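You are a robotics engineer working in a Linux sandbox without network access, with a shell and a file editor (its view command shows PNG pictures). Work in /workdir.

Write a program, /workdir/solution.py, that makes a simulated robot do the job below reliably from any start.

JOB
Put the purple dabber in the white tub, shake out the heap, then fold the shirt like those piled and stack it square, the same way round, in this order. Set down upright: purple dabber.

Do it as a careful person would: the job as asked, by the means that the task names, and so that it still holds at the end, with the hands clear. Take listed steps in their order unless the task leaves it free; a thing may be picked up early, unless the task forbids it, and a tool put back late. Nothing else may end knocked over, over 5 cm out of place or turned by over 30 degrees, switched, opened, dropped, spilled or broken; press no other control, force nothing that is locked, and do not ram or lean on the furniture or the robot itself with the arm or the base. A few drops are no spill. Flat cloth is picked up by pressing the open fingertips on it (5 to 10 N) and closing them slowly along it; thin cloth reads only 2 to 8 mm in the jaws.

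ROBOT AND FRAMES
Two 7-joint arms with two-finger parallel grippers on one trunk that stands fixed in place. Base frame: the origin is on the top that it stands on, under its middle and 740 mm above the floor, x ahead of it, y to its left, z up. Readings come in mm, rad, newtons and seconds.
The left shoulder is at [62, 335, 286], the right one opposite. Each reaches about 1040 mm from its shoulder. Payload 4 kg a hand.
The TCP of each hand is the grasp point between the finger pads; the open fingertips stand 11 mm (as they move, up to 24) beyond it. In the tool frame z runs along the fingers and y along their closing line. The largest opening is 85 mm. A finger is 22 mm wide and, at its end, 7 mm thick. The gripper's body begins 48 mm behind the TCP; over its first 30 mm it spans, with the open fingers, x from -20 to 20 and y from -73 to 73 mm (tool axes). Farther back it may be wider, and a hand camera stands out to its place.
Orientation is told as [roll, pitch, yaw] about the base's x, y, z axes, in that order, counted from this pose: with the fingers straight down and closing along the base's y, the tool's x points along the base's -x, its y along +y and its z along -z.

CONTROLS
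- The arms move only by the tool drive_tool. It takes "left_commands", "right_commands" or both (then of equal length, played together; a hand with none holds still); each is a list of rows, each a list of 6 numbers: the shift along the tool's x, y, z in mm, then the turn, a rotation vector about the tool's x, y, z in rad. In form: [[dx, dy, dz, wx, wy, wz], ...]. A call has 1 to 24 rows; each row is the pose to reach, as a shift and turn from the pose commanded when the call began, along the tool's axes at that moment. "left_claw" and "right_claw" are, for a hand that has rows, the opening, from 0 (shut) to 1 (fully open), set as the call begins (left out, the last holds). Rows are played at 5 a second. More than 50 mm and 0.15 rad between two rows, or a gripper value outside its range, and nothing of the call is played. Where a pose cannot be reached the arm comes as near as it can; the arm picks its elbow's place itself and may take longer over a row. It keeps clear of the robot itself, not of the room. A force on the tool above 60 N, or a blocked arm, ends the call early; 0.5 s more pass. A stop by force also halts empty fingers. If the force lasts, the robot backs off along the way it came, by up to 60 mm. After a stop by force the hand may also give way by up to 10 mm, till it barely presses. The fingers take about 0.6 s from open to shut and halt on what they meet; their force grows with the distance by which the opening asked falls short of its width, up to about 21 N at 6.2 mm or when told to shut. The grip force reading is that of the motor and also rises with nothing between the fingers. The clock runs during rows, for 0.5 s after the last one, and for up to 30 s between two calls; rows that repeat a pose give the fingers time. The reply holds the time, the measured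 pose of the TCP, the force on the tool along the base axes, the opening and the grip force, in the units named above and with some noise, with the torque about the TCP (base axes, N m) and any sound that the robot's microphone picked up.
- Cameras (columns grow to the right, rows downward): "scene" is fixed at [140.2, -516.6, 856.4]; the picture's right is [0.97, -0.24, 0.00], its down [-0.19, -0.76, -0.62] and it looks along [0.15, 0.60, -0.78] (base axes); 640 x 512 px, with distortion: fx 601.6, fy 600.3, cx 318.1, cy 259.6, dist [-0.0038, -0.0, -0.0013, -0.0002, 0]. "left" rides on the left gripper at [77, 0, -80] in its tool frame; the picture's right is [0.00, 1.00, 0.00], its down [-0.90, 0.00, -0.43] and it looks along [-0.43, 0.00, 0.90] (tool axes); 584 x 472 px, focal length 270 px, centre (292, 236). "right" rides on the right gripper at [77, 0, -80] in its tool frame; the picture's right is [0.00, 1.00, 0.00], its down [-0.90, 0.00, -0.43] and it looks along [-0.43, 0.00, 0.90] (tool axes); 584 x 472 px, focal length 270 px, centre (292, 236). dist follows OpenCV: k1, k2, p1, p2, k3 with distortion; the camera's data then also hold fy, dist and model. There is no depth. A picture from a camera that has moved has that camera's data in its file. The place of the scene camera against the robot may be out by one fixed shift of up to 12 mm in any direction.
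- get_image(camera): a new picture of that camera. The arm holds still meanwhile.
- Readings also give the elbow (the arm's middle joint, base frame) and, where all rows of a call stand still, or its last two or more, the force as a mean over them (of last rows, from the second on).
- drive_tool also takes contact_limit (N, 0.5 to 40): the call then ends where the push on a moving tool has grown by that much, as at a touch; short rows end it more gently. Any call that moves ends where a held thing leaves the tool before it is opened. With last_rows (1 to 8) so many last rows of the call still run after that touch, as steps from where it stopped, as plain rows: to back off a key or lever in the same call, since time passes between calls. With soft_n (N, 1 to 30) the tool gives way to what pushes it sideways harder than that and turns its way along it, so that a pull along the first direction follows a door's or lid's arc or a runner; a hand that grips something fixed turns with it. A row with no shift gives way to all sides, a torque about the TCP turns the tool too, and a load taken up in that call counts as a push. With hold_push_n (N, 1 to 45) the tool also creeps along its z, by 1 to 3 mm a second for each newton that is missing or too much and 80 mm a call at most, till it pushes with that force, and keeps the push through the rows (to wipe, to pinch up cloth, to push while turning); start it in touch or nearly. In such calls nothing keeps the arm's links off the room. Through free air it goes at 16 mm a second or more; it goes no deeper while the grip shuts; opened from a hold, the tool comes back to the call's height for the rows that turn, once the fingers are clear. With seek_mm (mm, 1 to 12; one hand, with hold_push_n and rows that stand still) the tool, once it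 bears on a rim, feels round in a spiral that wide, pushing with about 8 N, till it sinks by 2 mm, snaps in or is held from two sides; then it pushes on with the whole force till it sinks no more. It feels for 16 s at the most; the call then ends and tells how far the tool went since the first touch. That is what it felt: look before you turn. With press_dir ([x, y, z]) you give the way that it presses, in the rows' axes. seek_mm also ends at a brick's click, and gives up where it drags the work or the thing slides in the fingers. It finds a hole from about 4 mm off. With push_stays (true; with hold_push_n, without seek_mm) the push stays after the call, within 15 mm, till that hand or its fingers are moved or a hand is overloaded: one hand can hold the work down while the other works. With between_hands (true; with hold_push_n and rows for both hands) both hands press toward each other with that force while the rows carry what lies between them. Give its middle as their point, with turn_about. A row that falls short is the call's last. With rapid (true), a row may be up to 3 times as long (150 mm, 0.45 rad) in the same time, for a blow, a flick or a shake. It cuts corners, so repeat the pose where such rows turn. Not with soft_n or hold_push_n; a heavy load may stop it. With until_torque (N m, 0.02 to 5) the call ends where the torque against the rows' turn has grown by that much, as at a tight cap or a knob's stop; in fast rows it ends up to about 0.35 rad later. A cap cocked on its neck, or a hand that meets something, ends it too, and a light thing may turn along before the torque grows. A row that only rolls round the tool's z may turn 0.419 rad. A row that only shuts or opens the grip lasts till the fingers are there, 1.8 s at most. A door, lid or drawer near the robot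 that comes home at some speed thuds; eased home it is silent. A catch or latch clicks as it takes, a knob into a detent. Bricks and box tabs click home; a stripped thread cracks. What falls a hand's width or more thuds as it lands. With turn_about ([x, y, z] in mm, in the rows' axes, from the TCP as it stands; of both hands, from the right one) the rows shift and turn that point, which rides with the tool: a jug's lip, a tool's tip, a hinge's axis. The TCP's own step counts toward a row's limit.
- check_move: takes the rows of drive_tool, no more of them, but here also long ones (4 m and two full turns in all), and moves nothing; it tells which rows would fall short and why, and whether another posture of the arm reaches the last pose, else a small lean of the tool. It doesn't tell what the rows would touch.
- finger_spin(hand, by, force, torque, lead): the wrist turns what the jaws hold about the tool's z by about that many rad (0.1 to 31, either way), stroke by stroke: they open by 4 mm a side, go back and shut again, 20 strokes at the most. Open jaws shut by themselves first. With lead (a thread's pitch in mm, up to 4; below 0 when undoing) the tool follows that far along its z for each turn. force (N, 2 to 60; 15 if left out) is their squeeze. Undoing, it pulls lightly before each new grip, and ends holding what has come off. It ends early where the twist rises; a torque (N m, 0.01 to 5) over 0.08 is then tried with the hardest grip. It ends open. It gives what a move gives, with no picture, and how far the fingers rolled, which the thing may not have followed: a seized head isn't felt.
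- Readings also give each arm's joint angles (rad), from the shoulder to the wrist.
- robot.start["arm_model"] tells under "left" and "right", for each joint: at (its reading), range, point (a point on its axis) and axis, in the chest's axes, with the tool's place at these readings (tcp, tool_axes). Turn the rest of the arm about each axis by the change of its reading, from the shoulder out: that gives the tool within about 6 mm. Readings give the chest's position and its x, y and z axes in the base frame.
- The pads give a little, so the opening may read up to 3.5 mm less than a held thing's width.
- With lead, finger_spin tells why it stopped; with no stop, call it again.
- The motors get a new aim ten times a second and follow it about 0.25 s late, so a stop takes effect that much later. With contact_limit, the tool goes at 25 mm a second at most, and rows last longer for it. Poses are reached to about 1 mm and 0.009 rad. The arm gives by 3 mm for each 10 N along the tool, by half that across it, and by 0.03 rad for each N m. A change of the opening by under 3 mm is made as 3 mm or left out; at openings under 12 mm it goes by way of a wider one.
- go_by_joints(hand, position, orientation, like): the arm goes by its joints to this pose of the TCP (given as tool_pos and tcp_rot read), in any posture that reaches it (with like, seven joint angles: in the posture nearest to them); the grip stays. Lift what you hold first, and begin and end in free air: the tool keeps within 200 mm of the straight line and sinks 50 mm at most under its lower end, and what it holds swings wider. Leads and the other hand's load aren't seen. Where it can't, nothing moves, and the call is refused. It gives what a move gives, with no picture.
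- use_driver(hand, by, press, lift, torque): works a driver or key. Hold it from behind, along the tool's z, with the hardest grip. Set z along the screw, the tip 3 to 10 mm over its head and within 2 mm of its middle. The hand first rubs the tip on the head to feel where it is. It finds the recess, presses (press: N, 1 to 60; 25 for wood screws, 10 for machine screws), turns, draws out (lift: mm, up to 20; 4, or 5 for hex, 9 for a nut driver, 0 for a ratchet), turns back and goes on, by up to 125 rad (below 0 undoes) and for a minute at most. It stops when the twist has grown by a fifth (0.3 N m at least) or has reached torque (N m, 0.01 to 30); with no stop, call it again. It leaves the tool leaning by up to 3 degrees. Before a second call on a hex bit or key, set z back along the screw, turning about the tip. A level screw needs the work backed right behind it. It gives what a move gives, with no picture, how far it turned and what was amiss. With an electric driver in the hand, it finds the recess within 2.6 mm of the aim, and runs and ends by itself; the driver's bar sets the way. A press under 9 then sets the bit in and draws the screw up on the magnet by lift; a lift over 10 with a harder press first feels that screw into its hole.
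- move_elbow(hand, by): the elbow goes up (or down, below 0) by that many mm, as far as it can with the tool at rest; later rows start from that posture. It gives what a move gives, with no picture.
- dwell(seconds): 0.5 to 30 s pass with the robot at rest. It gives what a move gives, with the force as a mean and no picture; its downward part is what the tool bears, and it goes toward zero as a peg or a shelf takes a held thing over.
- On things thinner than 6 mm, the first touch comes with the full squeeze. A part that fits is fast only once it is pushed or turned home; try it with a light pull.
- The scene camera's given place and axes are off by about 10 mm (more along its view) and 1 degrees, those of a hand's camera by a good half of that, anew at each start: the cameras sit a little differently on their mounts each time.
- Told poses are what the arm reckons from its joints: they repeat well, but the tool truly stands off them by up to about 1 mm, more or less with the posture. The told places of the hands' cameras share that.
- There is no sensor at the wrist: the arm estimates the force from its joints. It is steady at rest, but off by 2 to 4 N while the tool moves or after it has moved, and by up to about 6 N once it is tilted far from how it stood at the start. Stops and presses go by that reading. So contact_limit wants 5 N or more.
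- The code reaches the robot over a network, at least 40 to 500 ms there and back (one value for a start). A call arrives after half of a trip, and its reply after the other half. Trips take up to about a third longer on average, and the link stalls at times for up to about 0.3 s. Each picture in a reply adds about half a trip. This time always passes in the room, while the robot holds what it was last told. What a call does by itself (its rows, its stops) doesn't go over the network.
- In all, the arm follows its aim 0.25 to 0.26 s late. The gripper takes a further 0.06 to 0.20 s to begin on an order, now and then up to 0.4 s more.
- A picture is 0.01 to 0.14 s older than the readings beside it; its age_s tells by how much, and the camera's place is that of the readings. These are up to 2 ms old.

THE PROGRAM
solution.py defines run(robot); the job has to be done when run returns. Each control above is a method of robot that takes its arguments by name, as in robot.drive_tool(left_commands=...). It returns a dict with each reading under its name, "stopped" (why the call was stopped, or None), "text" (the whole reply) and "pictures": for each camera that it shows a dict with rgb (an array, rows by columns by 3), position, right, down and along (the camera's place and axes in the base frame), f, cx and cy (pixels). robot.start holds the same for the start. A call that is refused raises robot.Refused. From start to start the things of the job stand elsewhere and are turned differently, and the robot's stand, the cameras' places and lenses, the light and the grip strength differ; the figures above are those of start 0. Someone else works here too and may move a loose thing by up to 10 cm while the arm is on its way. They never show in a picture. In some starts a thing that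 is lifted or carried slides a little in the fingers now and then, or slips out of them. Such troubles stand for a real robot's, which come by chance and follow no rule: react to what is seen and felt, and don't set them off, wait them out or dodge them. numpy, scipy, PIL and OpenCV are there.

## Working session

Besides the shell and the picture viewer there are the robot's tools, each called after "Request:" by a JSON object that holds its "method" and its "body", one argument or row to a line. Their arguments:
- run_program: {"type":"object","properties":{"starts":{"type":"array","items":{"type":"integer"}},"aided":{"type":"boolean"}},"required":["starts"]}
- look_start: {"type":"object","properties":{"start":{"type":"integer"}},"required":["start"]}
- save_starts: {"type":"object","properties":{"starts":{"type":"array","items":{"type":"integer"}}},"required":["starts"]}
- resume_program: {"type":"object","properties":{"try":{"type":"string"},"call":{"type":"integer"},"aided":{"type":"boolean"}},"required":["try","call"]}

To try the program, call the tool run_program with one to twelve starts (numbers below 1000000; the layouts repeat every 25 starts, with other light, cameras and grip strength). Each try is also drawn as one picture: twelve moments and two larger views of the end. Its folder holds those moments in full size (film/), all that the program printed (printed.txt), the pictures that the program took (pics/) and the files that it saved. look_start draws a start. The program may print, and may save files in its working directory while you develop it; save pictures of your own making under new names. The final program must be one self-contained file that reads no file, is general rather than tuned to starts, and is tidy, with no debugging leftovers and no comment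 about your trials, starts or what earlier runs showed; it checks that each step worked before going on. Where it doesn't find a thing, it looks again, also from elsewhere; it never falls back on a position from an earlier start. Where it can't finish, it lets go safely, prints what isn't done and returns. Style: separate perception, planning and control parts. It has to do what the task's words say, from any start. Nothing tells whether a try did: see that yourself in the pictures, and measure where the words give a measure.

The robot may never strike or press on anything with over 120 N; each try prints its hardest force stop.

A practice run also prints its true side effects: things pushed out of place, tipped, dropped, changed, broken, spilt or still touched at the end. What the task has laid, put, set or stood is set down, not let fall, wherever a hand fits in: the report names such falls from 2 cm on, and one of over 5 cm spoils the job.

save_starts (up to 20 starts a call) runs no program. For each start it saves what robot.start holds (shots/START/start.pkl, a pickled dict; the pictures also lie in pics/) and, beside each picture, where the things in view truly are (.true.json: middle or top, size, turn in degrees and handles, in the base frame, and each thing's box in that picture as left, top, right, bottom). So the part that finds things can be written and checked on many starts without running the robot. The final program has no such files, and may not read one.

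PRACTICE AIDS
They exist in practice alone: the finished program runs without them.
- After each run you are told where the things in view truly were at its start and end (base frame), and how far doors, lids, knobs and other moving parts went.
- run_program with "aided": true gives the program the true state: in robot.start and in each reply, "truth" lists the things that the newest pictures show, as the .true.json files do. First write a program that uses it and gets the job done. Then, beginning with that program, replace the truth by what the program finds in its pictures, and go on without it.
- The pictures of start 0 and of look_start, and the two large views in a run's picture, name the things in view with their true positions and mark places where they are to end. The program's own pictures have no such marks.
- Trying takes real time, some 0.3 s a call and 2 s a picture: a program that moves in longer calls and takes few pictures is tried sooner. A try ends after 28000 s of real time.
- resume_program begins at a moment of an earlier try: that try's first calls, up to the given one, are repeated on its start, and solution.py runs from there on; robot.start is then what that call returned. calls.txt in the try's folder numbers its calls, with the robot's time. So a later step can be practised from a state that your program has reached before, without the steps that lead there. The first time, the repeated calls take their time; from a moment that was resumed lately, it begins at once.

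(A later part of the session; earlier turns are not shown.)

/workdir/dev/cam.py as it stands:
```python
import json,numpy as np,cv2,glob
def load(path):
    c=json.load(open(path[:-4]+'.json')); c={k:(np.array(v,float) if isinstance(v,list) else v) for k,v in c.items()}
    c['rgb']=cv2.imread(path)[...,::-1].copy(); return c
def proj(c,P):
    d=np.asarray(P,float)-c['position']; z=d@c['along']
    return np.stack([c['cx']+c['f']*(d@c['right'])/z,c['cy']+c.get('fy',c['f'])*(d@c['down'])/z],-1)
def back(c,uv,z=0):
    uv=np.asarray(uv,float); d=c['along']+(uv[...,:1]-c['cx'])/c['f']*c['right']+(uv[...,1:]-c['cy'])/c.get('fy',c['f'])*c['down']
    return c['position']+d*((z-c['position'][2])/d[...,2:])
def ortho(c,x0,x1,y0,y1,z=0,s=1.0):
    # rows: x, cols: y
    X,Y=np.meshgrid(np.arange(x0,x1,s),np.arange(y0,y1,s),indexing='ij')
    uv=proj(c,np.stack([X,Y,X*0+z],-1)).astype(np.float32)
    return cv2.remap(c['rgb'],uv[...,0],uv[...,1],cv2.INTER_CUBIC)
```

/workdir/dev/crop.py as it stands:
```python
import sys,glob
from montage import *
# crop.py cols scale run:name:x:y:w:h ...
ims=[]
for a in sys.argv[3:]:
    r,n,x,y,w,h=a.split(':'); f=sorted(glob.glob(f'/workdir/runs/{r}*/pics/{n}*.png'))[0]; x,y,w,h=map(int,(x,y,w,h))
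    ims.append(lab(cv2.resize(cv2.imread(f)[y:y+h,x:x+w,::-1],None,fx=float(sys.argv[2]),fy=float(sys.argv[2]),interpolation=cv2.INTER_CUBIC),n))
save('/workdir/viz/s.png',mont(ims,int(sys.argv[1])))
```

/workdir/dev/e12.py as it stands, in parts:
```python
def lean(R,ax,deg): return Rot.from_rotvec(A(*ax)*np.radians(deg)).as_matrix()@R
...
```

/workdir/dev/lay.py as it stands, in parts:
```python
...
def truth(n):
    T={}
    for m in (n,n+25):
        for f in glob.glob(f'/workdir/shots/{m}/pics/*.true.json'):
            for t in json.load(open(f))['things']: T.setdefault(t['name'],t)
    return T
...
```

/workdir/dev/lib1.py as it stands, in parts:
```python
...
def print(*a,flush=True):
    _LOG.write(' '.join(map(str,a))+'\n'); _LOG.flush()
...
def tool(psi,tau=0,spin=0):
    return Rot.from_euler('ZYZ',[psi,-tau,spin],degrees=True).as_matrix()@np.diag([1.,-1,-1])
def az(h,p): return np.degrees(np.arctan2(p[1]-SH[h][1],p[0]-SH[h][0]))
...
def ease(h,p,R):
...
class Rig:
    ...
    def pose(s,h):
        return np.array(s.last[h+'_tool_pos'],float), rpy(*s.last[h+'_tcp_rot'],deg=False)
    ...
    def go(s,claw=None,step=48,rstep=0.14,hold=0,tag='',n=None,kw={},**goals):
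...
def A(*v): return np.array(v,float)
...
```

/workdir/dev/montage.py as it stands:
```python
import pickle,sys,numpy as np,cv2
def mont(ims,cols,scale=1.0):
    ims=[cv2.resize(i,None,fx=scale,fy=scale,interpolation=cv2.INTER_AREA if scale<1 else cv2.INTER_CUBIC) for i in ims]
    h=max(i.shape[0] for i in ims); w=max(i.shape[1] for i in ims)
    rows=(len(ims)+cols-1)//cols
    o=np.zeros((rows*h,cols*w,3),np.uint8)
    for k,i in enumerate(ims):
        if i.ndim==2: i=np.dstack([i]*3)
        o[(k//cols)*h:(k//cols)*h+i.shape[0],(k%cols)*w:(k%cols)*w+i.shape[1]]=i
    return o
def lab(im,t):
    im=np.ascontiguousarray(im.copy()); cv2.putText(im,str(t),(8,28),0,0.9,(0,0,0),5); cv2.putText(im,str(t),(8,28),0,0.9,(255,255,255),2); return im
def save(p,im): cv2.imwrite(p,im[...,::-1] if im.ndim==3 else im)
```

View /workdir/viz/s.png

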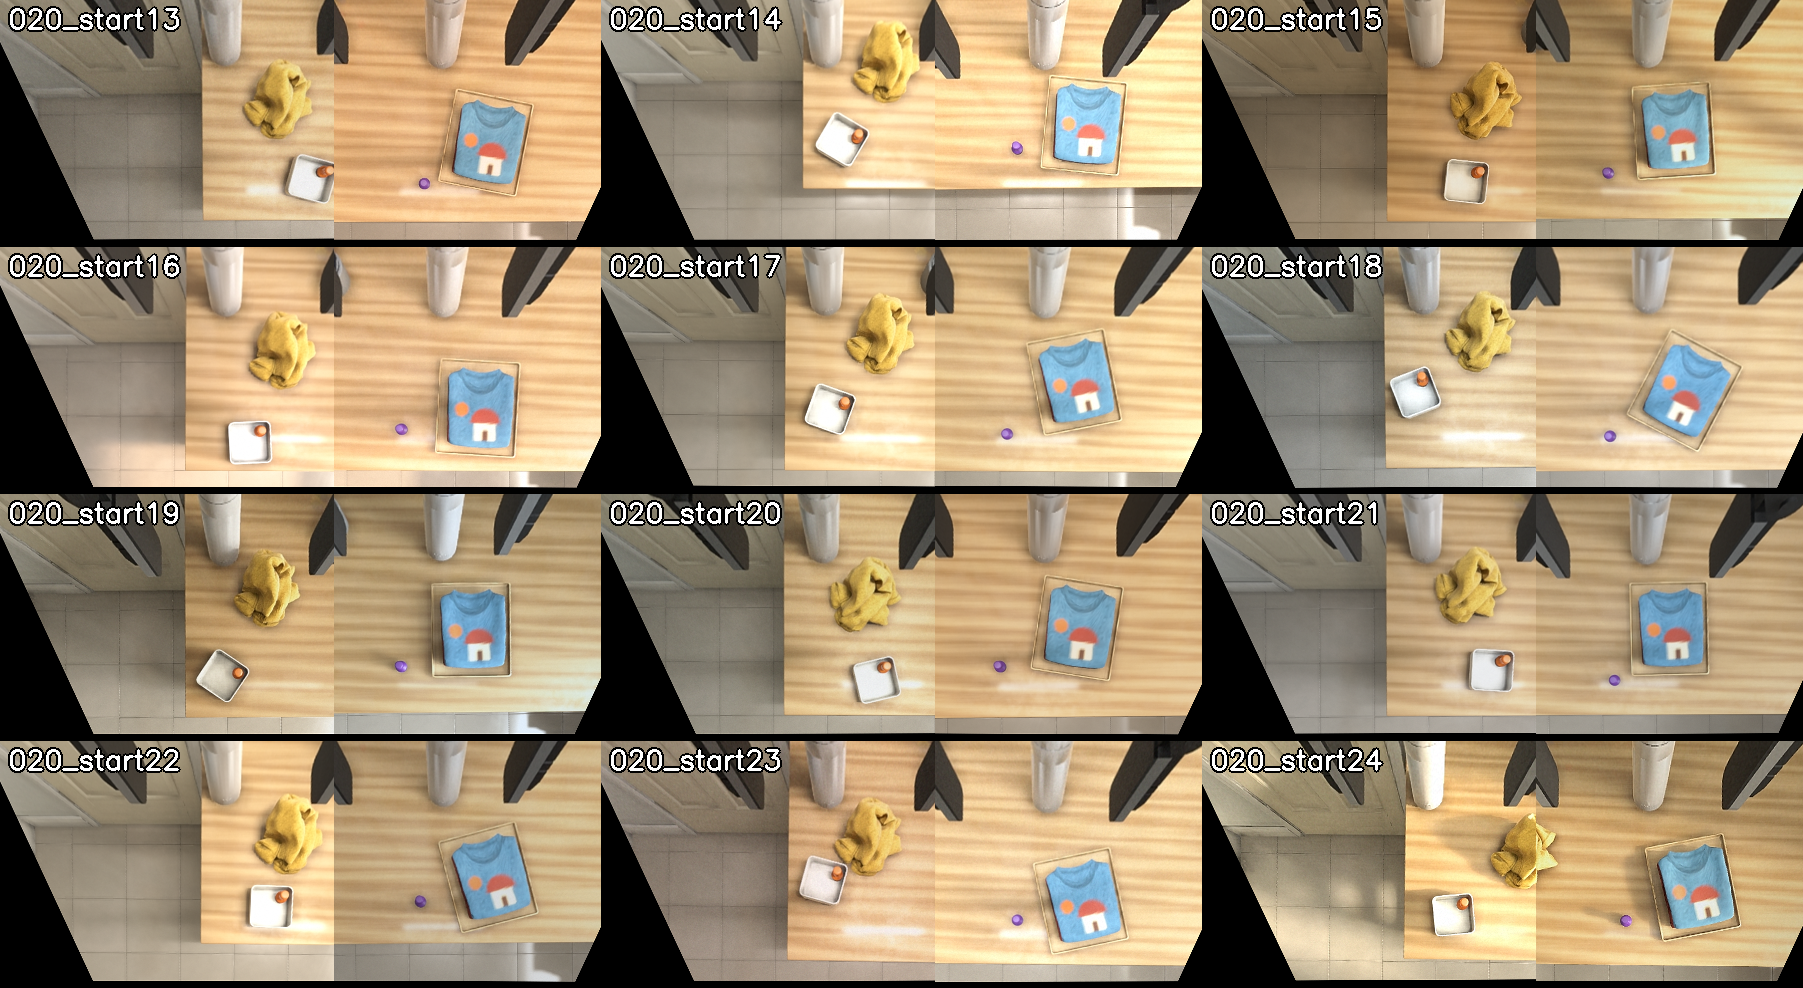

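```bash
cd /workdir && cat > dev/c1.py <<'EOF'
import glob,json
from cam import *; from montage import *
ims=[]
for d in sorted(glob.glob('/workdir/runs/019_*')+glob.glob('/workdir/runs/020_*'),key=lambda s:int(s.split('start')[1])):
    fs=sorted(f for f in glob.glob(d+'/pics/*_right.png') if not f.split('/')[-1].startswith('000'))
    if len(fs)<2: continue
    c=load(fs[1]); im=c['rgb'][20:300,140:444]
    ims.append(lab(im,d.split('start')[1]))
save('/workdir/viz/s.png',mont(ims,6))
EOF
python3 dev/c1.py; cat runs/019_start0/pics/003_left.json; ls runs/019_start0/pics
```

```text
000_left.json
000_left.png
000_right.json
000_right.png
000_scene.json
000_scene.png
005_left.json
005_left.png
006_right.json
006_right.png
008_left.json
008_left.png
011_left.json
011_left.png
014_right.json
014_right.png
017_right.json
017_right.png
019_right.json
019_right.pngcat: runs/019_start0/pics/003_left.json: No such file or directory
```

View /workdir/viz/s.png

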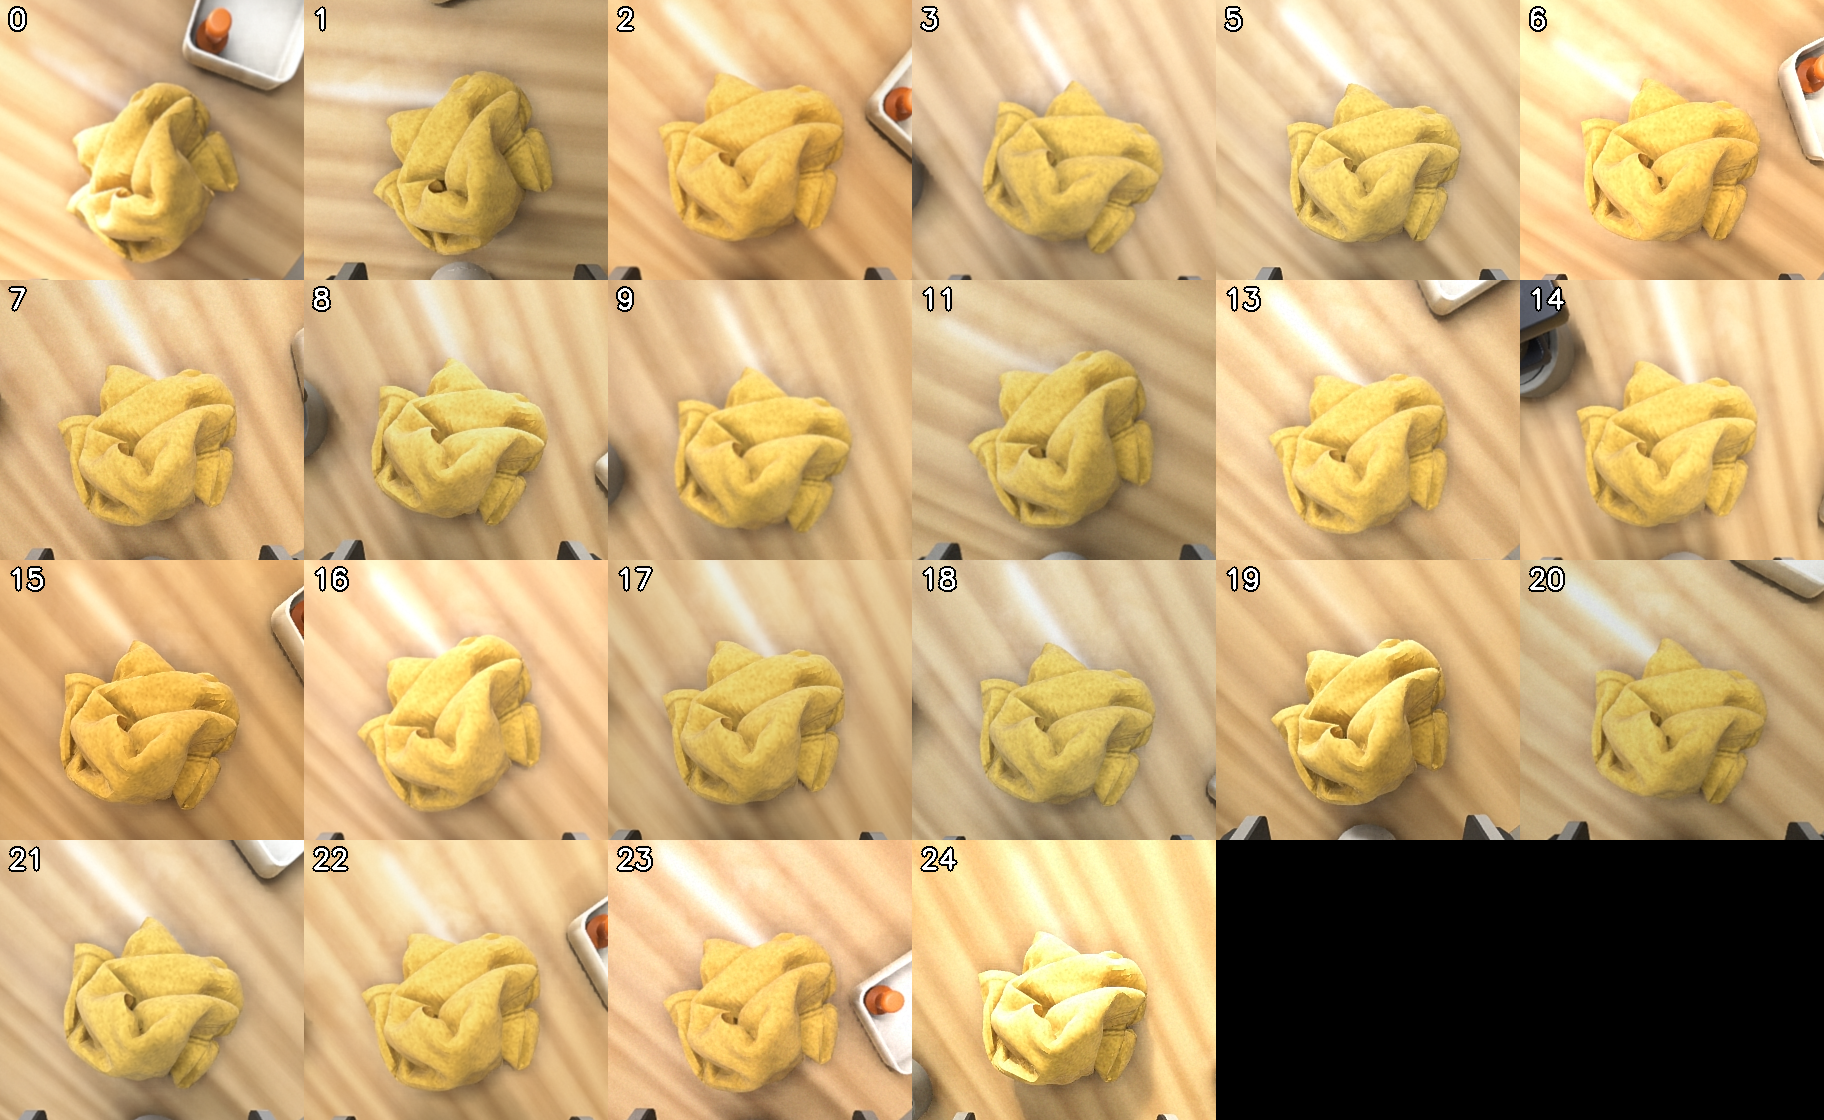

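```bash
cd /workdir && cat > dev/c2.py <<'EOF'
import glob,json
from cam import *; from montage import *
ims=[]
for n in (0,15,18,23,24):
    d=glob.glob(f'/workdir/runs/0[12][90]_start{n}')[0]
    fs=sorted(f for f in glob.glob(d+'/pics/*_right.png') if not f.split('/')[-1].startswith('000'))
    c=load(fs[1]); T=json.load(open(d+'/truth.json')); h=T['yellow painting shirt']['centre']
    im=cv2.GaussianBlur(c['rgb'],(0,0),1).astype(float); V,U=np.mgrid[:472,:584]; P=back(c,np.stack([U,V],-1),10); r=np.hypot(P[...,0]-h[0],P[...,1]-h[1])
    S=im[r<75]; W=im[(r>140)&(r<260)&(V<285)&(P[...,1]>-370)]
    row=[]
    for f in (lambda p:(p[:,1],p[:,1]-p[:,2]),lambda p:(p[:,1],p[:,0]-p[:,1]+30),lambda p:((p[:,0]-p[:,1])*2+60,p[:,1]-p[:,2])):
        o=np.zeros((170,260,3),np.float32)
        for k,p in ((2,W),(0,S)):
            x,y=f(p); np.add.at(o[...,k],(169-np.clip(y,0,169).astype(int),np.clip(x,0,259).astype(int)),1)
        o[...,1]=o[...,2]*0.6
        row.append(np.uint8(np.clip(np.sqrt(o)*90,0,255)))
    ims+=[lab(cv2.resize(r_,None,fx=1.4,fy=1.4),n) for r_ in row]
save('/workdir/viz/s.png',mont(ims,3))
EOF
python3 dev/c2.py
```

```text
(no output)
```

View /workdir/viz/s.png

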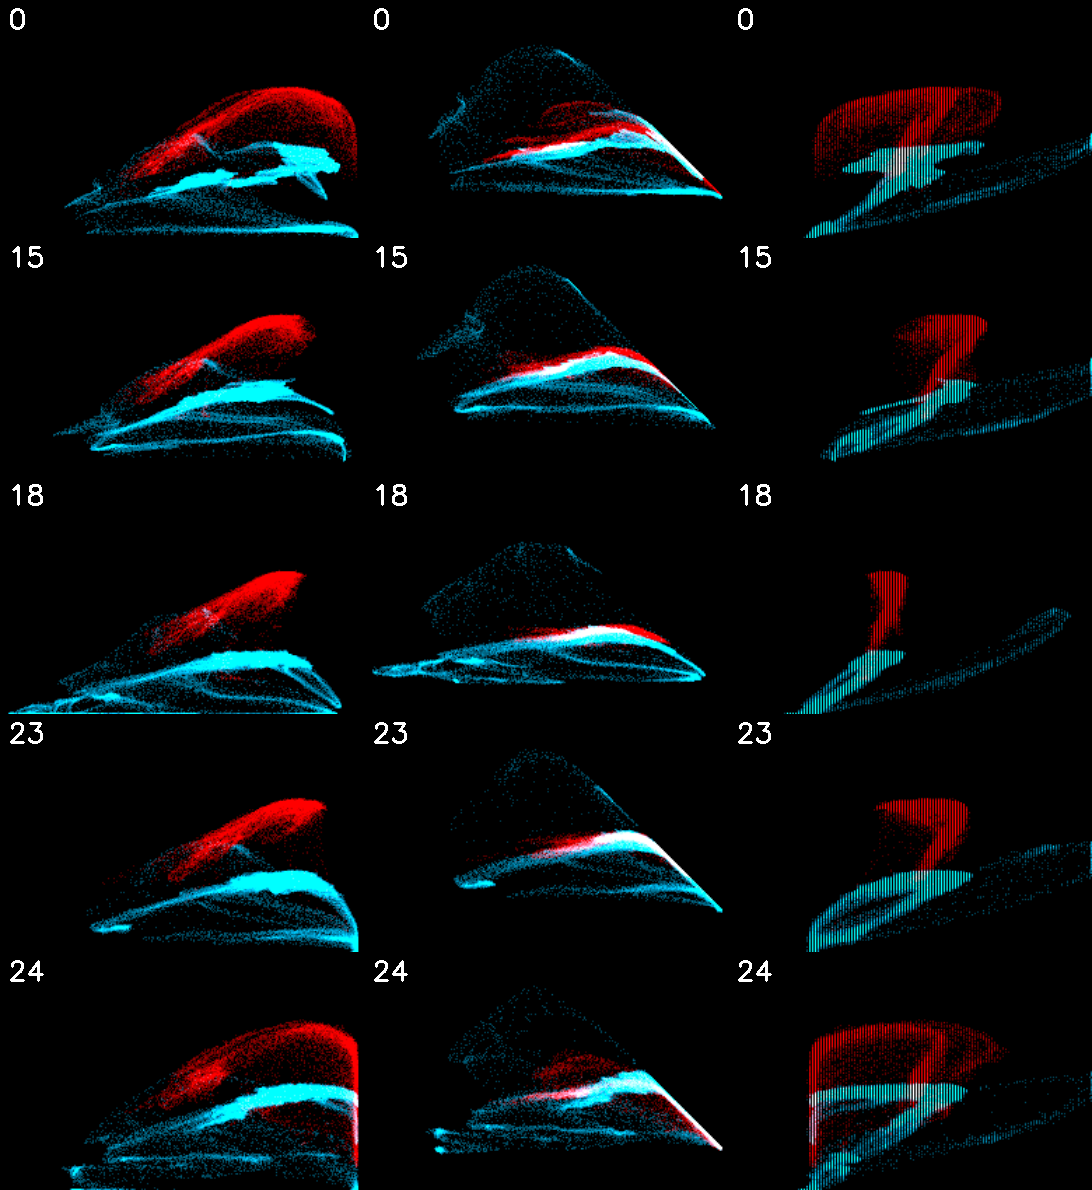

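```bash
cd /workdir && cat > dev/e17.py <<'EOF'
def rows(g,h,P):
    p0,Q=g.cmd[h]; return [[*map(float,Q.T@(p-p0)),*map(float,Rot.from_matrix(Q.T@R).as_rotvec())] for p,R in P]
def run(robot):
    g=Rig(robot); g.shirt=lambda *a:None
    home={'left':A(400,300,420),'right':A(400,-300,420)}
    for h in ('left','right'): g.home(h,home[h],tool(0,0))
    g.go(left=(A(350,150,250),tool(0,0)),right=(A(350,-150,250),tool(0,0)),claw={'left':0,'right':0})
    for name,pl,pr,t in (('cam fwd',0,0,0),('cam out',90,-90,0),('cam in',-90,90,0),('out lean',90,-90,-14)):
        ds=np.arange(260,20,-10)
        t0=time.time()
        rep=robot.check_move(left_commands=rows(g,'left',[(A(350,d/2,180),tool(pl,t)) for d in ds]),right_commands=rows(g,'right',[(A(350,-d/2,180),tool(pr,t)) for d in ds]))
        print(name,time.time()-t0,list(rep),rep['text'][:900])
EOF
cat dev/lib1.py dev/e17.py > solution.py
```

```text
(no output)
```

Request:
{"method": "run_program", "body": {
  "starts": [3],
  "aided": true
}}

```text
start 3: the program ran to its end; ended at 18 s after 7 calls; force stops 0; side effects: none; picture: runs/021_start3/film.png
truly, at the start (base frame, mm): purple dabber middle [463.0, 230.0, 25.0], turned 85.0 degrees; dabber tub top [454.0, -260.0, 4.0], turned 120.0 degrees; yellow painting shirt middle [197.0, -120.0, 32.0], its own corners (two of the hem, then the upper outer ends) [[225.0, -80.0, 1.0], [207.0, -143.0, 1.0], [193.0, -208.0, 1.0], [173.0, -51.0, 1.0]], the middle of its top edge [194.0, -162.0, 34.0], 19% lying open; orange dabber middle [412.0, -248.0, 29.0], turned 120.0 degrees; white tub middle [454.0, -260.0, 20.0], turned 120.0 degrees; folded blue painting shirt middle [385.0, 395.0, 35.0], turned 89.0 degrees
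truly, at the end (base frame, mm): purple dabber middle [463.0, 230.0, 25.0], turned 85.0 degrees; dabber tub top [454.0, -260.0, 4.0], turned 120.0 degrees; yellow painting shirt middle [197.0, -120.0, 32.0], its own corners (two of the hem, then the upper outer ends) [[225.0, -80.0, 1.0], [207.0, -143.0, 1.0], [193.0, -208.0, 1.0], [173.0, -51.0, 1.0]], the middle of its top edge [194.0, -162.0, 34.0], 19% lying open; orange dabber middle [412.0, -248.0, 29.0], turned 120.0 degrees; white tub middle [454.0, -260.0, 20.0], turned 120.0 degrees; folded blue painting shirt middle [385.0, 395.0, 35.0], turned 89.0 degrees; folded red painting shirt middle [379.0, 396.0, 14.0], turned 88.0 degrees; shirt tray middle [382.0, 394.0, 7.0], turned 88.0 degrees
```

```bash
cd /workdir && tail -n +6 runs/021_start3/log.txt | cut -c1-1100; python3 dev/crop.py 3 2.5 014:092:380:40:220:260 019_start3:017:182:120:220:260 019_start3:019:182:100:220:260
```

```text
cam fwd 1.102471113204956 ['stopped', 'text', 'every row is in reach', 'truth', 'pictures'] every row is in reach
cam out 2.097079277038574 ['stopped', 'text', 'left hand would fall short', 'truth', 'pictures'] left hand would fall short: row 17 (row 17: the arm would meet the other arm; short by 5.0 mm and 0.0 rad; another posture of the arm reaches the last pose)
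cam in 1.6893541812896729 ['stopped', 'text', 'every row is in reach', 'truth', 'pictures'] every row is in reach
out lean 0.38275647163391113 ['stopped', 'text', 'every row is in reach', 'truth', 'pictures'] every row is in reach
```

View /workdir/viz/s.png

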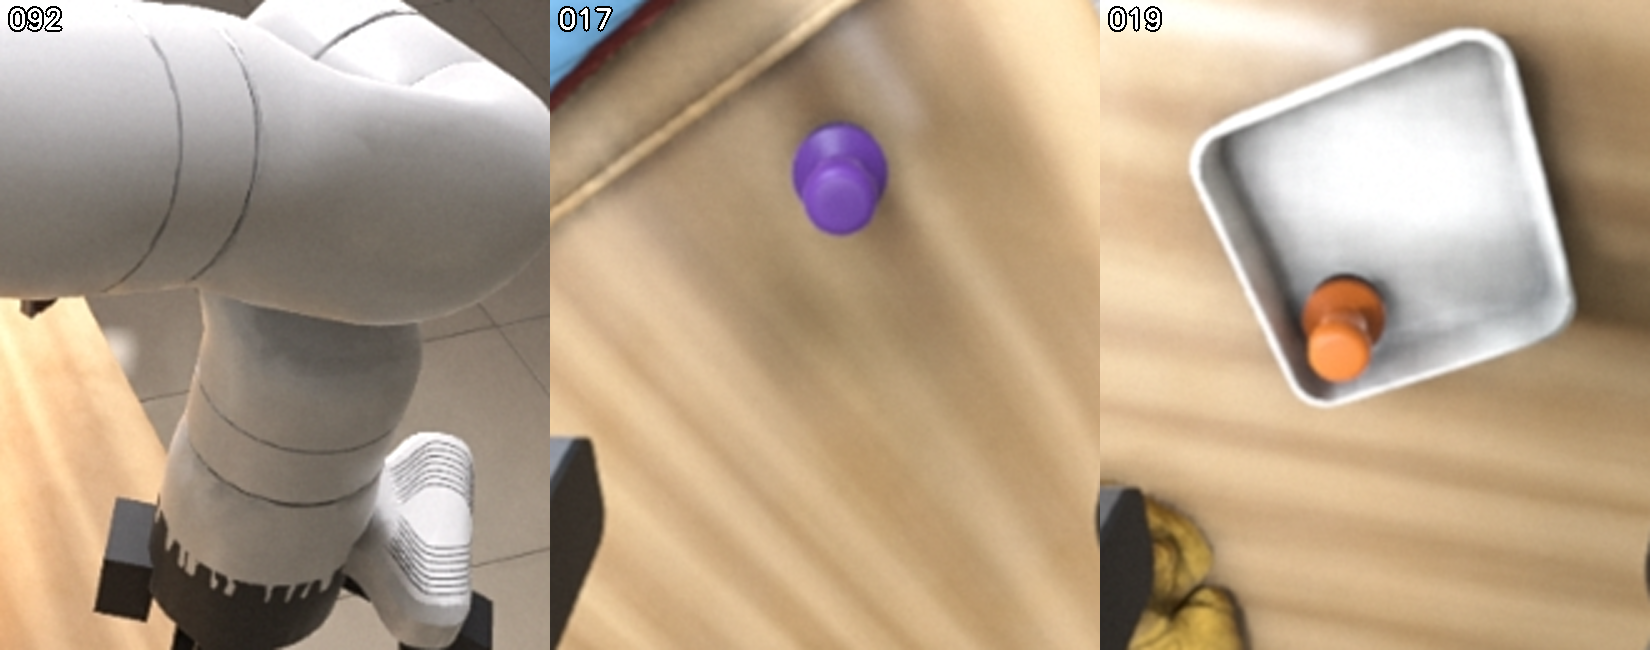

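```bash
cd /workdir && cat > dev/e17.py <<'EOF'
import re
def rows(g,h,P):
    p0,Q=g.cmd[h]; return [[*map(float,Q.T@(p-p0)),*map(float,Rot.from_matrix(Q.T@R).as_rotvec())] for p,R in P]
def run(robot):
    g=Rig(robot); g.shirt=lambda *a:None; rng=np.random.default_rng(int(robot.start['left_tool_pos'][1]*10)%1000); out=[]
    home={'left':A(400,300,420),'right':A(400,-300,420)}
    for h in ('left','right'): g.home(h,home[h],tool(0,0))
    g.go(left=(A(380,380,250),tool(0,0)),claw={'left':.45})
    def probe(P,kind):
        try: rep=robot.check_move(left_commands=rows(g,'left',P))
        except robot.Refused as e: print('REF',e); return
        m=re.search(r'row (\d+): ([^;]*);',rep['text'])
        out.append(dict(kind=kind,P=P,row=int(m[1]) if m else None,why=m[2] if m else '',right=g.pose('right'),qr=g.last['right_joint angles'],elbow=g.last['right_elbow']))
    for k in range(6):
        pr=A(rng.uniform(220,470),rng.uniform(-120,120),100); al=rng.uniform(-40,220)
        out_lean=rng.choice([0,10,15]); psi=(al+180+180)%360-180 if k%3 else rng.uniform(-60,60)
        a=np.radians(al); d=A(np.cos(a),np.sin(a),0); lean=lambda R,s:Rot.from_rotvec(np.cross([0,0,1],d)*np.radians(s*out_lean)).as_matrix()@R
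        rel=(psi-az('right',pr)+180)%360-180
        if abs(rel)>135: psi+=180
        g.go(right=[(pr+[0,0,150],None),(pr+[0,0,150],lean(tool(psi,0),-1)),(pr,lean(tool(psi,0),-1))],claw={'right':.45})
        for j in range(9):
            b=np.radians(al+rng.uniform(-25,25)); e=A(np.cos(b),np.sin(b),0); ps=al if j%3==0 else rng.uniform(-150,60)
            if abs((ps-az('left',pr+e*150)+180)%360-180)>135: ps+=180
            R=lean(tool(ps,0),1)
            P=[(A(400,330,300),R),(pr+e*290+[0,0,220],R)]+[(pr+e*s,R) for s in np.arange(290,26,-12)]
            probe([(p,ease('left',p,R)) for p,R in P],'arm')
    g.go(right=[(g.cmd['right'][0]+[0,0,200],None),(A(300,-500,300),tool(0,0))])
    for j in range(14):
        b=rng.uniform(-1,1.4); e=A(np.cos(b),np.sin(b),0); R=tool(rng.uniform(-170,30),0); z=rng.choice([40,40,250,450])
        P=[(A(400,330,300),R),(e*260+[0,0,z+60],R)]+[(e*s+[0,0,z],R) for s in np.arange(250,-14,-12)]
        probe([(p,ease('left',p,R)) for p,R in P],'mast')
    pickle.dump(out,open('probe.pkl','wb'))
EOF
cat dev/lib1.py dev/e17.py > solution.py
```

```text
(no output)
```

Request:
{"method": "run_program", "body": {
  "starts": [3,5,9,15],
  "aided": true
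}}

```text
start 3: the program ran to its end; ended at 50 s after 78 calls; force stops 0; side effects: none; picture: runs/022_start3/film.png
truly, at the start (base frame, mm): purple dabber middle [463.0, 230.0, 25.0], turned 85.0 degrees; dabber tub top [454.0, -260.0, 4.0], turned 120.0 degrees; yellow painting shirt middle [197.0, -120.0, 32.0], its own corners (two of the hem, then the upper outer ends) [[225.0, -80.0, 1.0], [207.0, -143.0, 1.0], [193.0, -208.0, 1.0], [173.0, -51.0, 1.0]], the middle of its top edge [194.0, -162.0, 34.0], 19% lying open; orange dabber middle [412.0, -248.0, 29.0], turned 120.0 degrees; white tub middle [454.0, -260.0, 20.0], turned 120.0 degrees; folded blue painting shirt middle [385.0, 395.0, 35.0], turned 89.0 degrees
truly, at the end (base frame, mm): purple dabber middle [463.0, 230.0, 25.0], turned 85.0 degrees; dabber tub top [454.0, -260.0, 4.0], turned 120.0 degrees; yellow painting shirt middle [197.0, -120.0, 32.0], its own corners (two of the hem, then the upper outer ends) [[225.0, -80.0, 1.0], [207.0, -143.0, 1.0], [193.0, -208.0, 1.0], [173.0, -51.0, 1.0]], the middle of its top edge [194.0, -162.0, 34.0], 19% lying open; folded blue painting shirt middle [385.0, 395.0, 35.0], turned 89.0 degrees; folded red painting shirt middle [379.0, 396.0, 14.0], turned 88.0 degrees; shirt tray middle [382.0, 394.0, 7.0], turned 88.0 degrees; orange dabber middle [412.0, -248.0, 29.0], turned 120.0 degrees; white tub middle [454.0, -260.0, 20.0], turned 120.0 degrees

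start 5: the program ran to its end; ended at 51 s after 78 calls; force stops 0; side effects: none; picture: runs/022_start5/film.png
truly, at the start (base frame, mm): purple dabber middle [441.0, 229.0, 25.0], turned 95.0 degrees; dabber tub top [449.0, -309.0, 4.0], turned 114.0 degrees; yellow painting shirt middle [204.0, -189.0, 32.0], its own corners (two of the hem, then the upper outer ends) [[228.0, -147.0, 1.0], [215.0, -211.0, 1.0], [207.0, -278.0, 1.0], [174.0, -123.0, 1.0]], the middle of its top edge [204.0, -231.0, 34.0], 19% lying open; white tub middle [449.0, -309.0, 20.0], turned 114.0 degrees; orange dabber middle [408.0, -293.0, 29.0], turned 114.0 degrees
truly, at the end (base frame, mm): purple dabber middle [441.0, 229.0, 25.0], turned 95.0 degrees; dabber tub top [449.0, -309.0, 4.0], turned 114.0 degrees; yellow painting shirt middle [204.0, -189.0, 32.0], its own corners (two of the hem, then the upper outer ends) [[228.0, -147.0, 1.0], [215.0, -211.0, 1.0], [207.0, -278.0, 1.0], [174.0, -123.0, 1.0]], the middle of its top edge [204.0, -231.0, 34.0], 19% lying open; folded blue painting shirt middle [319.0, 386.0, 35.0], turned 89.0 degrees; folded red painting shirt middle [312.0, 387.0, 14.0], turned 88.0 degrees; shirt tray middle [316.0, 385.0, 7.0], turned 88.0 degrees; orange dabber middle [408.0, -293.0, 29.0], turned 114.0 degrees; white tub middle [449.0, -309.0, 20.0], turned 114.0 degrees

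start 9: the program ran to its end; ended at 48 s after 79 calls; force stops 0; side effects: none; picture: runs/022_start9/film.png
truly, at the start (base frame, mm): purple dabber middle [385.0, 222.0, 25.0], turned 86.0 degrees; dabber tub top [399.0, -280.0, 4.0], turned 56.0 degrees; yellow painting shirt middle [198.0, -91.0, 32.0], its own corners (two of the hem, then the upper outer ends) [[214.0, -45.0, 1.0], [212.0, -110.0, 1.0], [215.0, -177.0, 1.0], [157.0, -30.0, 1.0]], the middle of its top edge [205.0, -132.0, 34.0], 19% lying open; white tub middle [399.0, -280.0, 20.0], turned 56.0 degrees; orange dabber middle [390.0, -237.0, 29.0], turned 56.0 degrees; folded blue painting shirt middle [316.0, 421.0, 35.0], turned 97.0 degrees; folded red painting shirt middle [308.0, 415.0, 14.0], turned 96.0 degrees
truly, at the end (base frame, mm): purple dabber middle [385.0, 222.0, 25.0], turned 86.0 degrees; dabber tub top [399.0, -280.0, 4.0], turned 56.0 degrees; yellow painting shirt middle [198.0, -91.0, 32.0], its own corners (two of the hem, then the upper outer ends) [[214.0, -45.0, 1.0], [212.0, -110.0, 1.0], [215.0, -177.0, 1.0], [157.0, -30.0, 1.0]], the middle of its top edge [205.0, -132.0, 34.0], 19% lying open; folded blue painting shirt middle [316.0, 421.0, 35.0], turned 97.0 degrees; folded red painting shirt middle [308.0, 415.0, 14.0], turned 96.0 degrees; shirt tray middle [313.0, 419.0, 7.0], turned 97.0 degrees; orange dabber middle [390.0, -237.0, 29.0], turned 56.0 degrees; white tub middle [399.0, -280.0, 20.0], turned 56.0 degrees

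start 15: the program ran to its end; ended at 65 s after 79 calls; force stops 0; side effects: none; picture: runs/022_start15/film.png
truly, at the start (base frame, mm): purple dabber middle [427.0, 211.0, 25.0], turned 61.0 degrees; dabber tub top [448.0, -219.0, 4.0], turned 84.0 degrees; yellow painting shirt middle [222.0, -159.0, 32.0], its own corners (two of the hem, then the upper outer ends) [[250.0, -119.0, 1.0], [231.0, -182.0, 1.0], [217.0, -247.0, 1.0], [198.0, -90.0, 1.0]], the middle of its top edge [219.0, -201.0, 34.0], 19% lying open; white tub middle [448.0, -219.0, 20.0], turned 84.0 degrees; orange dabber middle [420.0, -185.0, 29.0], turned 84.0 degrees; folded blue painting shirt middle [305.0, 406.0, 35.0], turned 94.0 degrees
truly, at the end (base frame, mm): purple dabber middle [427.0, 211.0, 25.0], turned 61.0 degrees; dabber tub top [448.0, -219.0, 4.0], turned 84.0 degrees; yellow painting shirt middle [222.0, -159.0, 32.0], its own corners (two of the hem, then the upper outer ends) [[250.0, -119.0, 1.0], [231.0, -182.0, 1.0], [217.0, -247.0, 1.0], [198.0, -90.0, 1.0]], the middle of its top edge [219.0, -201.0, 34.0], 19% lying open; folded blue painting shirt middle [305.0, 406.0, 35.0], turned 94.0 degrees; folded red painting shirt middle [296.0, 402.0, 14.0], turned 93.0 degrees; shirt tray middle [302.0, 405.0, 7.0], turned 94.0 degrees; orange dabber middle [420.0, -185.0, 29.0], turned 84.0 degrees; white tub middle [448.0, -219.0, 20.0], turned 84.0 degrees
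```

```bash
cd /workdir; python3 - <<'EOF'
import pickle,glob,collections,numpy as np
D=[d for f in glob.glob('runs/022*/probe.pkl') for d in pickle.load(open(f,'rb'))]
print(len(D),collections.Counter((d['kind'],d['why']) for d in D))
print([ (d['row']) for d in D if d['kind']=='arm'])
for d in D:
    if d['kind']=='mast' and d['row']: print(d['row'],d['why'],d['P'][d['row']-1][0].round(),d['P'][d['row']-1][1][:,0].round(2),d['P'][d['row']-1][1][:,2].round(2))
EOF
grep -h -E "TEXT|REF" runs/022*/log.txt | cut -c1-200 | head
```

```text
272 Counter({('arm', 'the arm would meet the other arm'): 107, ('arm', ''): 87, ('mast', "the arm would meet the robot's body"): 33, ('arm', "the arm would meet the robot's body"): 22, ('mast', 'the arm would meet the other arm'): 15, ('mast', ''): 8})
[20, 2, 2, 19, 20, 2, 2, 2, 20, 3, None, None, None, None, None, None, 3, None, 2, 3, 2, 2, 2, 2, 2, 2, 2, None, None, None, None, None, None, None, None, None, 19, 20, 20, 19, 20, 20, 19, 19, 20, None, None, None, 2, None, 2, 2, 3, 2, 20, 20, 20, 19, 21, 20, 20, 19, 19, 20, 20, 19, 20, 19, 19, 19, 19, 19, 2, 2, 3, 2, None, 2, 2, 2, 2, None, None, None, None, None, None, None, None, None, 20, 20, 20, 20, 20, 20, 20, 20, 20, None, None, None, None, None, None, None, None, None, None, None, None, None, None, 3, None, None, None, 19, 19, 18, 19, 19, 19, 18, 19, 19, None, None, None, None, None, 3, None, None, 3, None, None, None, None, None, None, None, None, None, 2, 16, 17, 2, 14, 16, 3, 15, 16, None, None, None, None, None, None, None, None, None, 20, 21, 20, 20, 20, 20, 20, 20, 20, None, 2, None, 2, None, None, None, 3, None, None, None, None, None, None, None, None, None, None, 20, 21, 20, 20, 20, 20, 20, 19, 20, 3, 3, 24, 3, 24, 23, 3, 23, 24, 22, 22, 22, 22, 2, 22, 21, 22, 3]
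22 the arm would meet the robot's body [ 16.  15. 250.] [ 0.24 -0.97  0.  ] [ 0.  0. -1.]
17 the arm would meet the robot's body [70. 42. 40.] [ 0.24 -0.97  0.  ] [ 0.  0. -1.]
17 the arm would meet the robot's body [67. 48. 40.] [ 0.59 -0.81  0.  ] [ 0.  0. -1.]
19 the arm would meet the robot's body [58.  3. 40.] [ 0.97 -0.25  0.  ] [ 0.  0. -1.]
15 the arm would meet the robot's body [77. 73. 40.] [-0.84 -0.55 -0.02] [-0.    0.03 -1.  ]
14 the arm would meet the robot's body [ 36. 112.  40.] [-0.17 -0.97 -0.16] [ 0.02  0.16 -0.99]
17 the arm would meet the robot's body [ 67. -48.  40.] [-0.16 -0.99  0.  ] [ 0.  0. -1.]
19 the arm would meet the robot's body [54. 22. 40.] [0.97 0.23 0.  ] [ 0.  0. -1.]
16 the arm would meet the robot's body [34. 87. 40.] [ 0.99 -0.1   0.  ] [ 0.01  0.07 -1.  ]
22 the arm would meet the robot's body [ 21.  -6. 250.] [-0.13 -0.99  0.  ] [ 0.  0. -1.]
17 the arm would meet the robot's body [ 48. -66.  40.] [-0.82 -0.57  0.  ] [ 0.  0. -1.]
23 the arm would meet the robot's body [ 10.   3. 250.] [ 0.57 -0.82  0.  ] [ 0.  0. -1.]
18 the arm would meet the robot's body [55. 43. 40.] [ 0.02 -1.    0.  ] [ 0.  0. -1.]
2 the arm would meet the robot's body [ 60. 253. 100.] [-0.58 -0.65 -0.5 ] [-0.    0.62 -0.79]
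15 the arm would meet the robot's body [ 26. 103.  40.] [ 0.22 -0.97 -0.11] [ 0.02  0.12 -0.99]
18 the arm would meet the robot's body [63. 30. 40.] [ 0.91 -0.42  0.  ] [ 0.  0. -1.]
21 the arm would meet the robot's body [ 12.  32. 250.] [ 0.19 -0.98  0.  ] [ 0.  0. -1.]
17 the arm would meet the robot's body [ 68. -46.  40.] [-0.65 -0.76  0.  ] [ 0.  0. -1.]
18 the arm would meet the robot's body [69. 13. 40.] [-0.69 -0.72  0.  ] [ 0.  0. -1.]
17 the arm would meet the robot's body [82.  8. 40.] [-0.38 -0.92  0.  ] [ 0.  0. -1.]
18 the arm would meet the robot's body [41. 57. 40.] [ 0.2  -0.98  0.  ] [ 0.  0. -1.]
2 the arm would meet the other arm [ 207. -157.  100.] [-0.66 -0.75  0.  ] [ 0.  0. -1.]
2 the arm would meet the other arm [251. -67. 100.] [-0.64 -0.77  0.  ] [ 0.  0. -1.]
2 the arm would meet the robot's body [ 59. 253. 310.] [-0.54 -0.84  0.  ] [ 0.  0. -1.]
2 the arm would meet the other arm [253. -60. 510.] [-0.17 -0.98  0.08] [ 0.05 -0.09 -0.99]
2 the arm would meet the robot's body [ 70. 250. 310.] [-0.98 -0.18  0.  ] [ 0.  0. -1.]
19 the arm would meet the robot's body [47. 34. 40.] [0.95 0.32 0.  ] [ 0.  0. -1.]
2 the arm would meet the other arm [ 184. -184.  100.] [-0.91 -0.42  0.  ] [ 0.  0. -1.]
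2 the arm would meet the other arm [254. -53. 510.] [ 0.19 -0.98  0.1 ] [ 0.05 -0.09 -0.99]
2 the arm would meet the other arm [ 166. -200.  510.] [ 0.88 -0.46  0.14] [ 0.04 -0.22 -0.97]
18 the arm would meet the robot's body [69. 11. 40.] [-0.52 -0.85  0.  ] [ 0.  0. -1.]
2 the arm would meet the other arm [ 199. -168.  510.] [-0.84 -0.55  0.06] [ 0.05 -0.18 -0.98]
2 the arm would meet the other arm [259. -26. 100.] [ 0.74 -0.68  0.  ] [ 0.  0. -1.]
14 the arm would meet the robot's body [64. 99. 40.] [-0.75 -0.65 -0.08] [-0.    0.12 -0.99]
2 the arm would meet the other arm [ 151. -211.  100.] [ 0.84 -0.54  0.  ] [ 0.  0. -1.]
18 the arm would meet the robot's body [43. 56. 40.] [0.99 0.15 0.  ] [ 0.  0. -1.]
16 the arm would meet the robot's body [49. 80. 40.] [ 0.94 -0.33 -0.02] [ 0.    0.05 -1.  ]
2 the arm would meet the other arm [ 228. -124.  310.] [-0.17 -0.99  0.  ] [ 0.  0. -1.]
2 the arm would meet the other arm [256. -46. 100.] [0.88 0.47 0.  ] [ 0.  0. -1.]
17 the arm would meet the robot's body [77. 28. 40.] [-0.02 -1.    0.  ] [ 0.  0. -1.]
2 the arm would meet the other arm [246. -85. 510.] [ 0.97 -0.21  0.07] [ 0.05 -0.11 -0.99]
2 the arm would meet the other arm [ 176. -192.  510.] [ 0.83 -0.54  0.15] [ 0.05 -0.2  -0.98]
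2 the arm would meet the other arm [ 226. -128.  100.] [-0.84 -0.55  0.  ] [ 0.  0. -1.]
15 the arm would meet the robot's body [66. 83. 40.] [-0.68 -0.73 -0.05] [-0.    0.07 -1.  ]
20 the arm would meet the robot's body [ 13.  44. 250.] [ 0.3  -0.96  0.  ] [ 0.  0. -1.]
2 the arm would meet the other arm [259. -25. 310.] [-0.88 -0.47  0.  ] [ 0.  0. -1.]
22 the arm would meet the robot's body [ 13.  18. 250.] [-0.56 -0.83  0.  ] [ 0.  0. -1.]
15 the arm would meet the robot's body [76. 74. 40.] [-0.79 -0.61 -0.02] [-0.    0.03 -1.  ]
   TEXT ['right hand out of reach, approached as far as the arm can: row 22 (row 22: joint 6, 7 at its end (1 is at the shoulder); short by 1.0 mm and 0.157 rad)'] [0.017, 0.105, 0.199, 1.948, -0.028,
   TEXT ['right hand out of reach, approached as far as the arm can: row 2 (row 2: joint 6, 7 at its end (1 is at the shoulder); short by 43.0 mm and 0.0 rad)'] [0.017, 0.105, 0.199, 1.948, -0.028, 1.
   TEXT ['right hand out of reach, approached as far as the arm can: row 1 (row 1: joint 6, 7 at its end (1 is at the shoulder); short by 39.0 mm and 0.0 rad)'] [0.017, 0.105, 0.199, 1.948, -0.028, 1.
   TEXT ['right hand out of reach, approached as far as the arm can: row 1 (row 1: joint 6, 7 at its end (1 is at the shoulder); short by 38.0 mm and 0.0 rad)'] [0.017, 0.105, 0.199, 1.948, -0.028, 1.
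   TEXT ['right hand out of reach, approached as far as the arm can: row 1 (row 1: joint 6, 7 at its end (1 is at the shoulder); short by 20.0 mm and 0.0 rad)'] [0.017, 0.105, 0.199, 1.948, -0.028, 1.
   TEXT ['right hand out of reach, approached as far as the arm can: row 22 (row 22: joint 6, 7 at its end (1 is at the shoulder); short by 2.0 mm and 0.157 rad)'] [-0.063, 0.106, 0.106, 1.943, -0.017
   TEXT ['right hand out of reach, approached as far as the arm can: row 5 (row 5: joint 6, 7 at its end (1 is at the shoulder); short by 2.0 mm and 0.14 rad)'] [-0.063, 0.106, 0.106, 1.943, -0.017, 1
   TEXT ['right hand out of reach, approached as far as the arm can: row 3 (row 3: joint 6, 7 at its end (1 is at the shoulder); short by 13.0 mm and 0.0 rad)'] [-0.065, 0.106, 0.106, 1.943, -0.017, 1
   TEXT ['right hand out of reach, approached as far as the arm can: row 1 (row 1: joint 6, 7 at its end (1 is at the shoulder); short by 29.0 mm and 0.0 rad)'] [-0.063, 0.106, 0.106, 1.943, -0.017, 1
```

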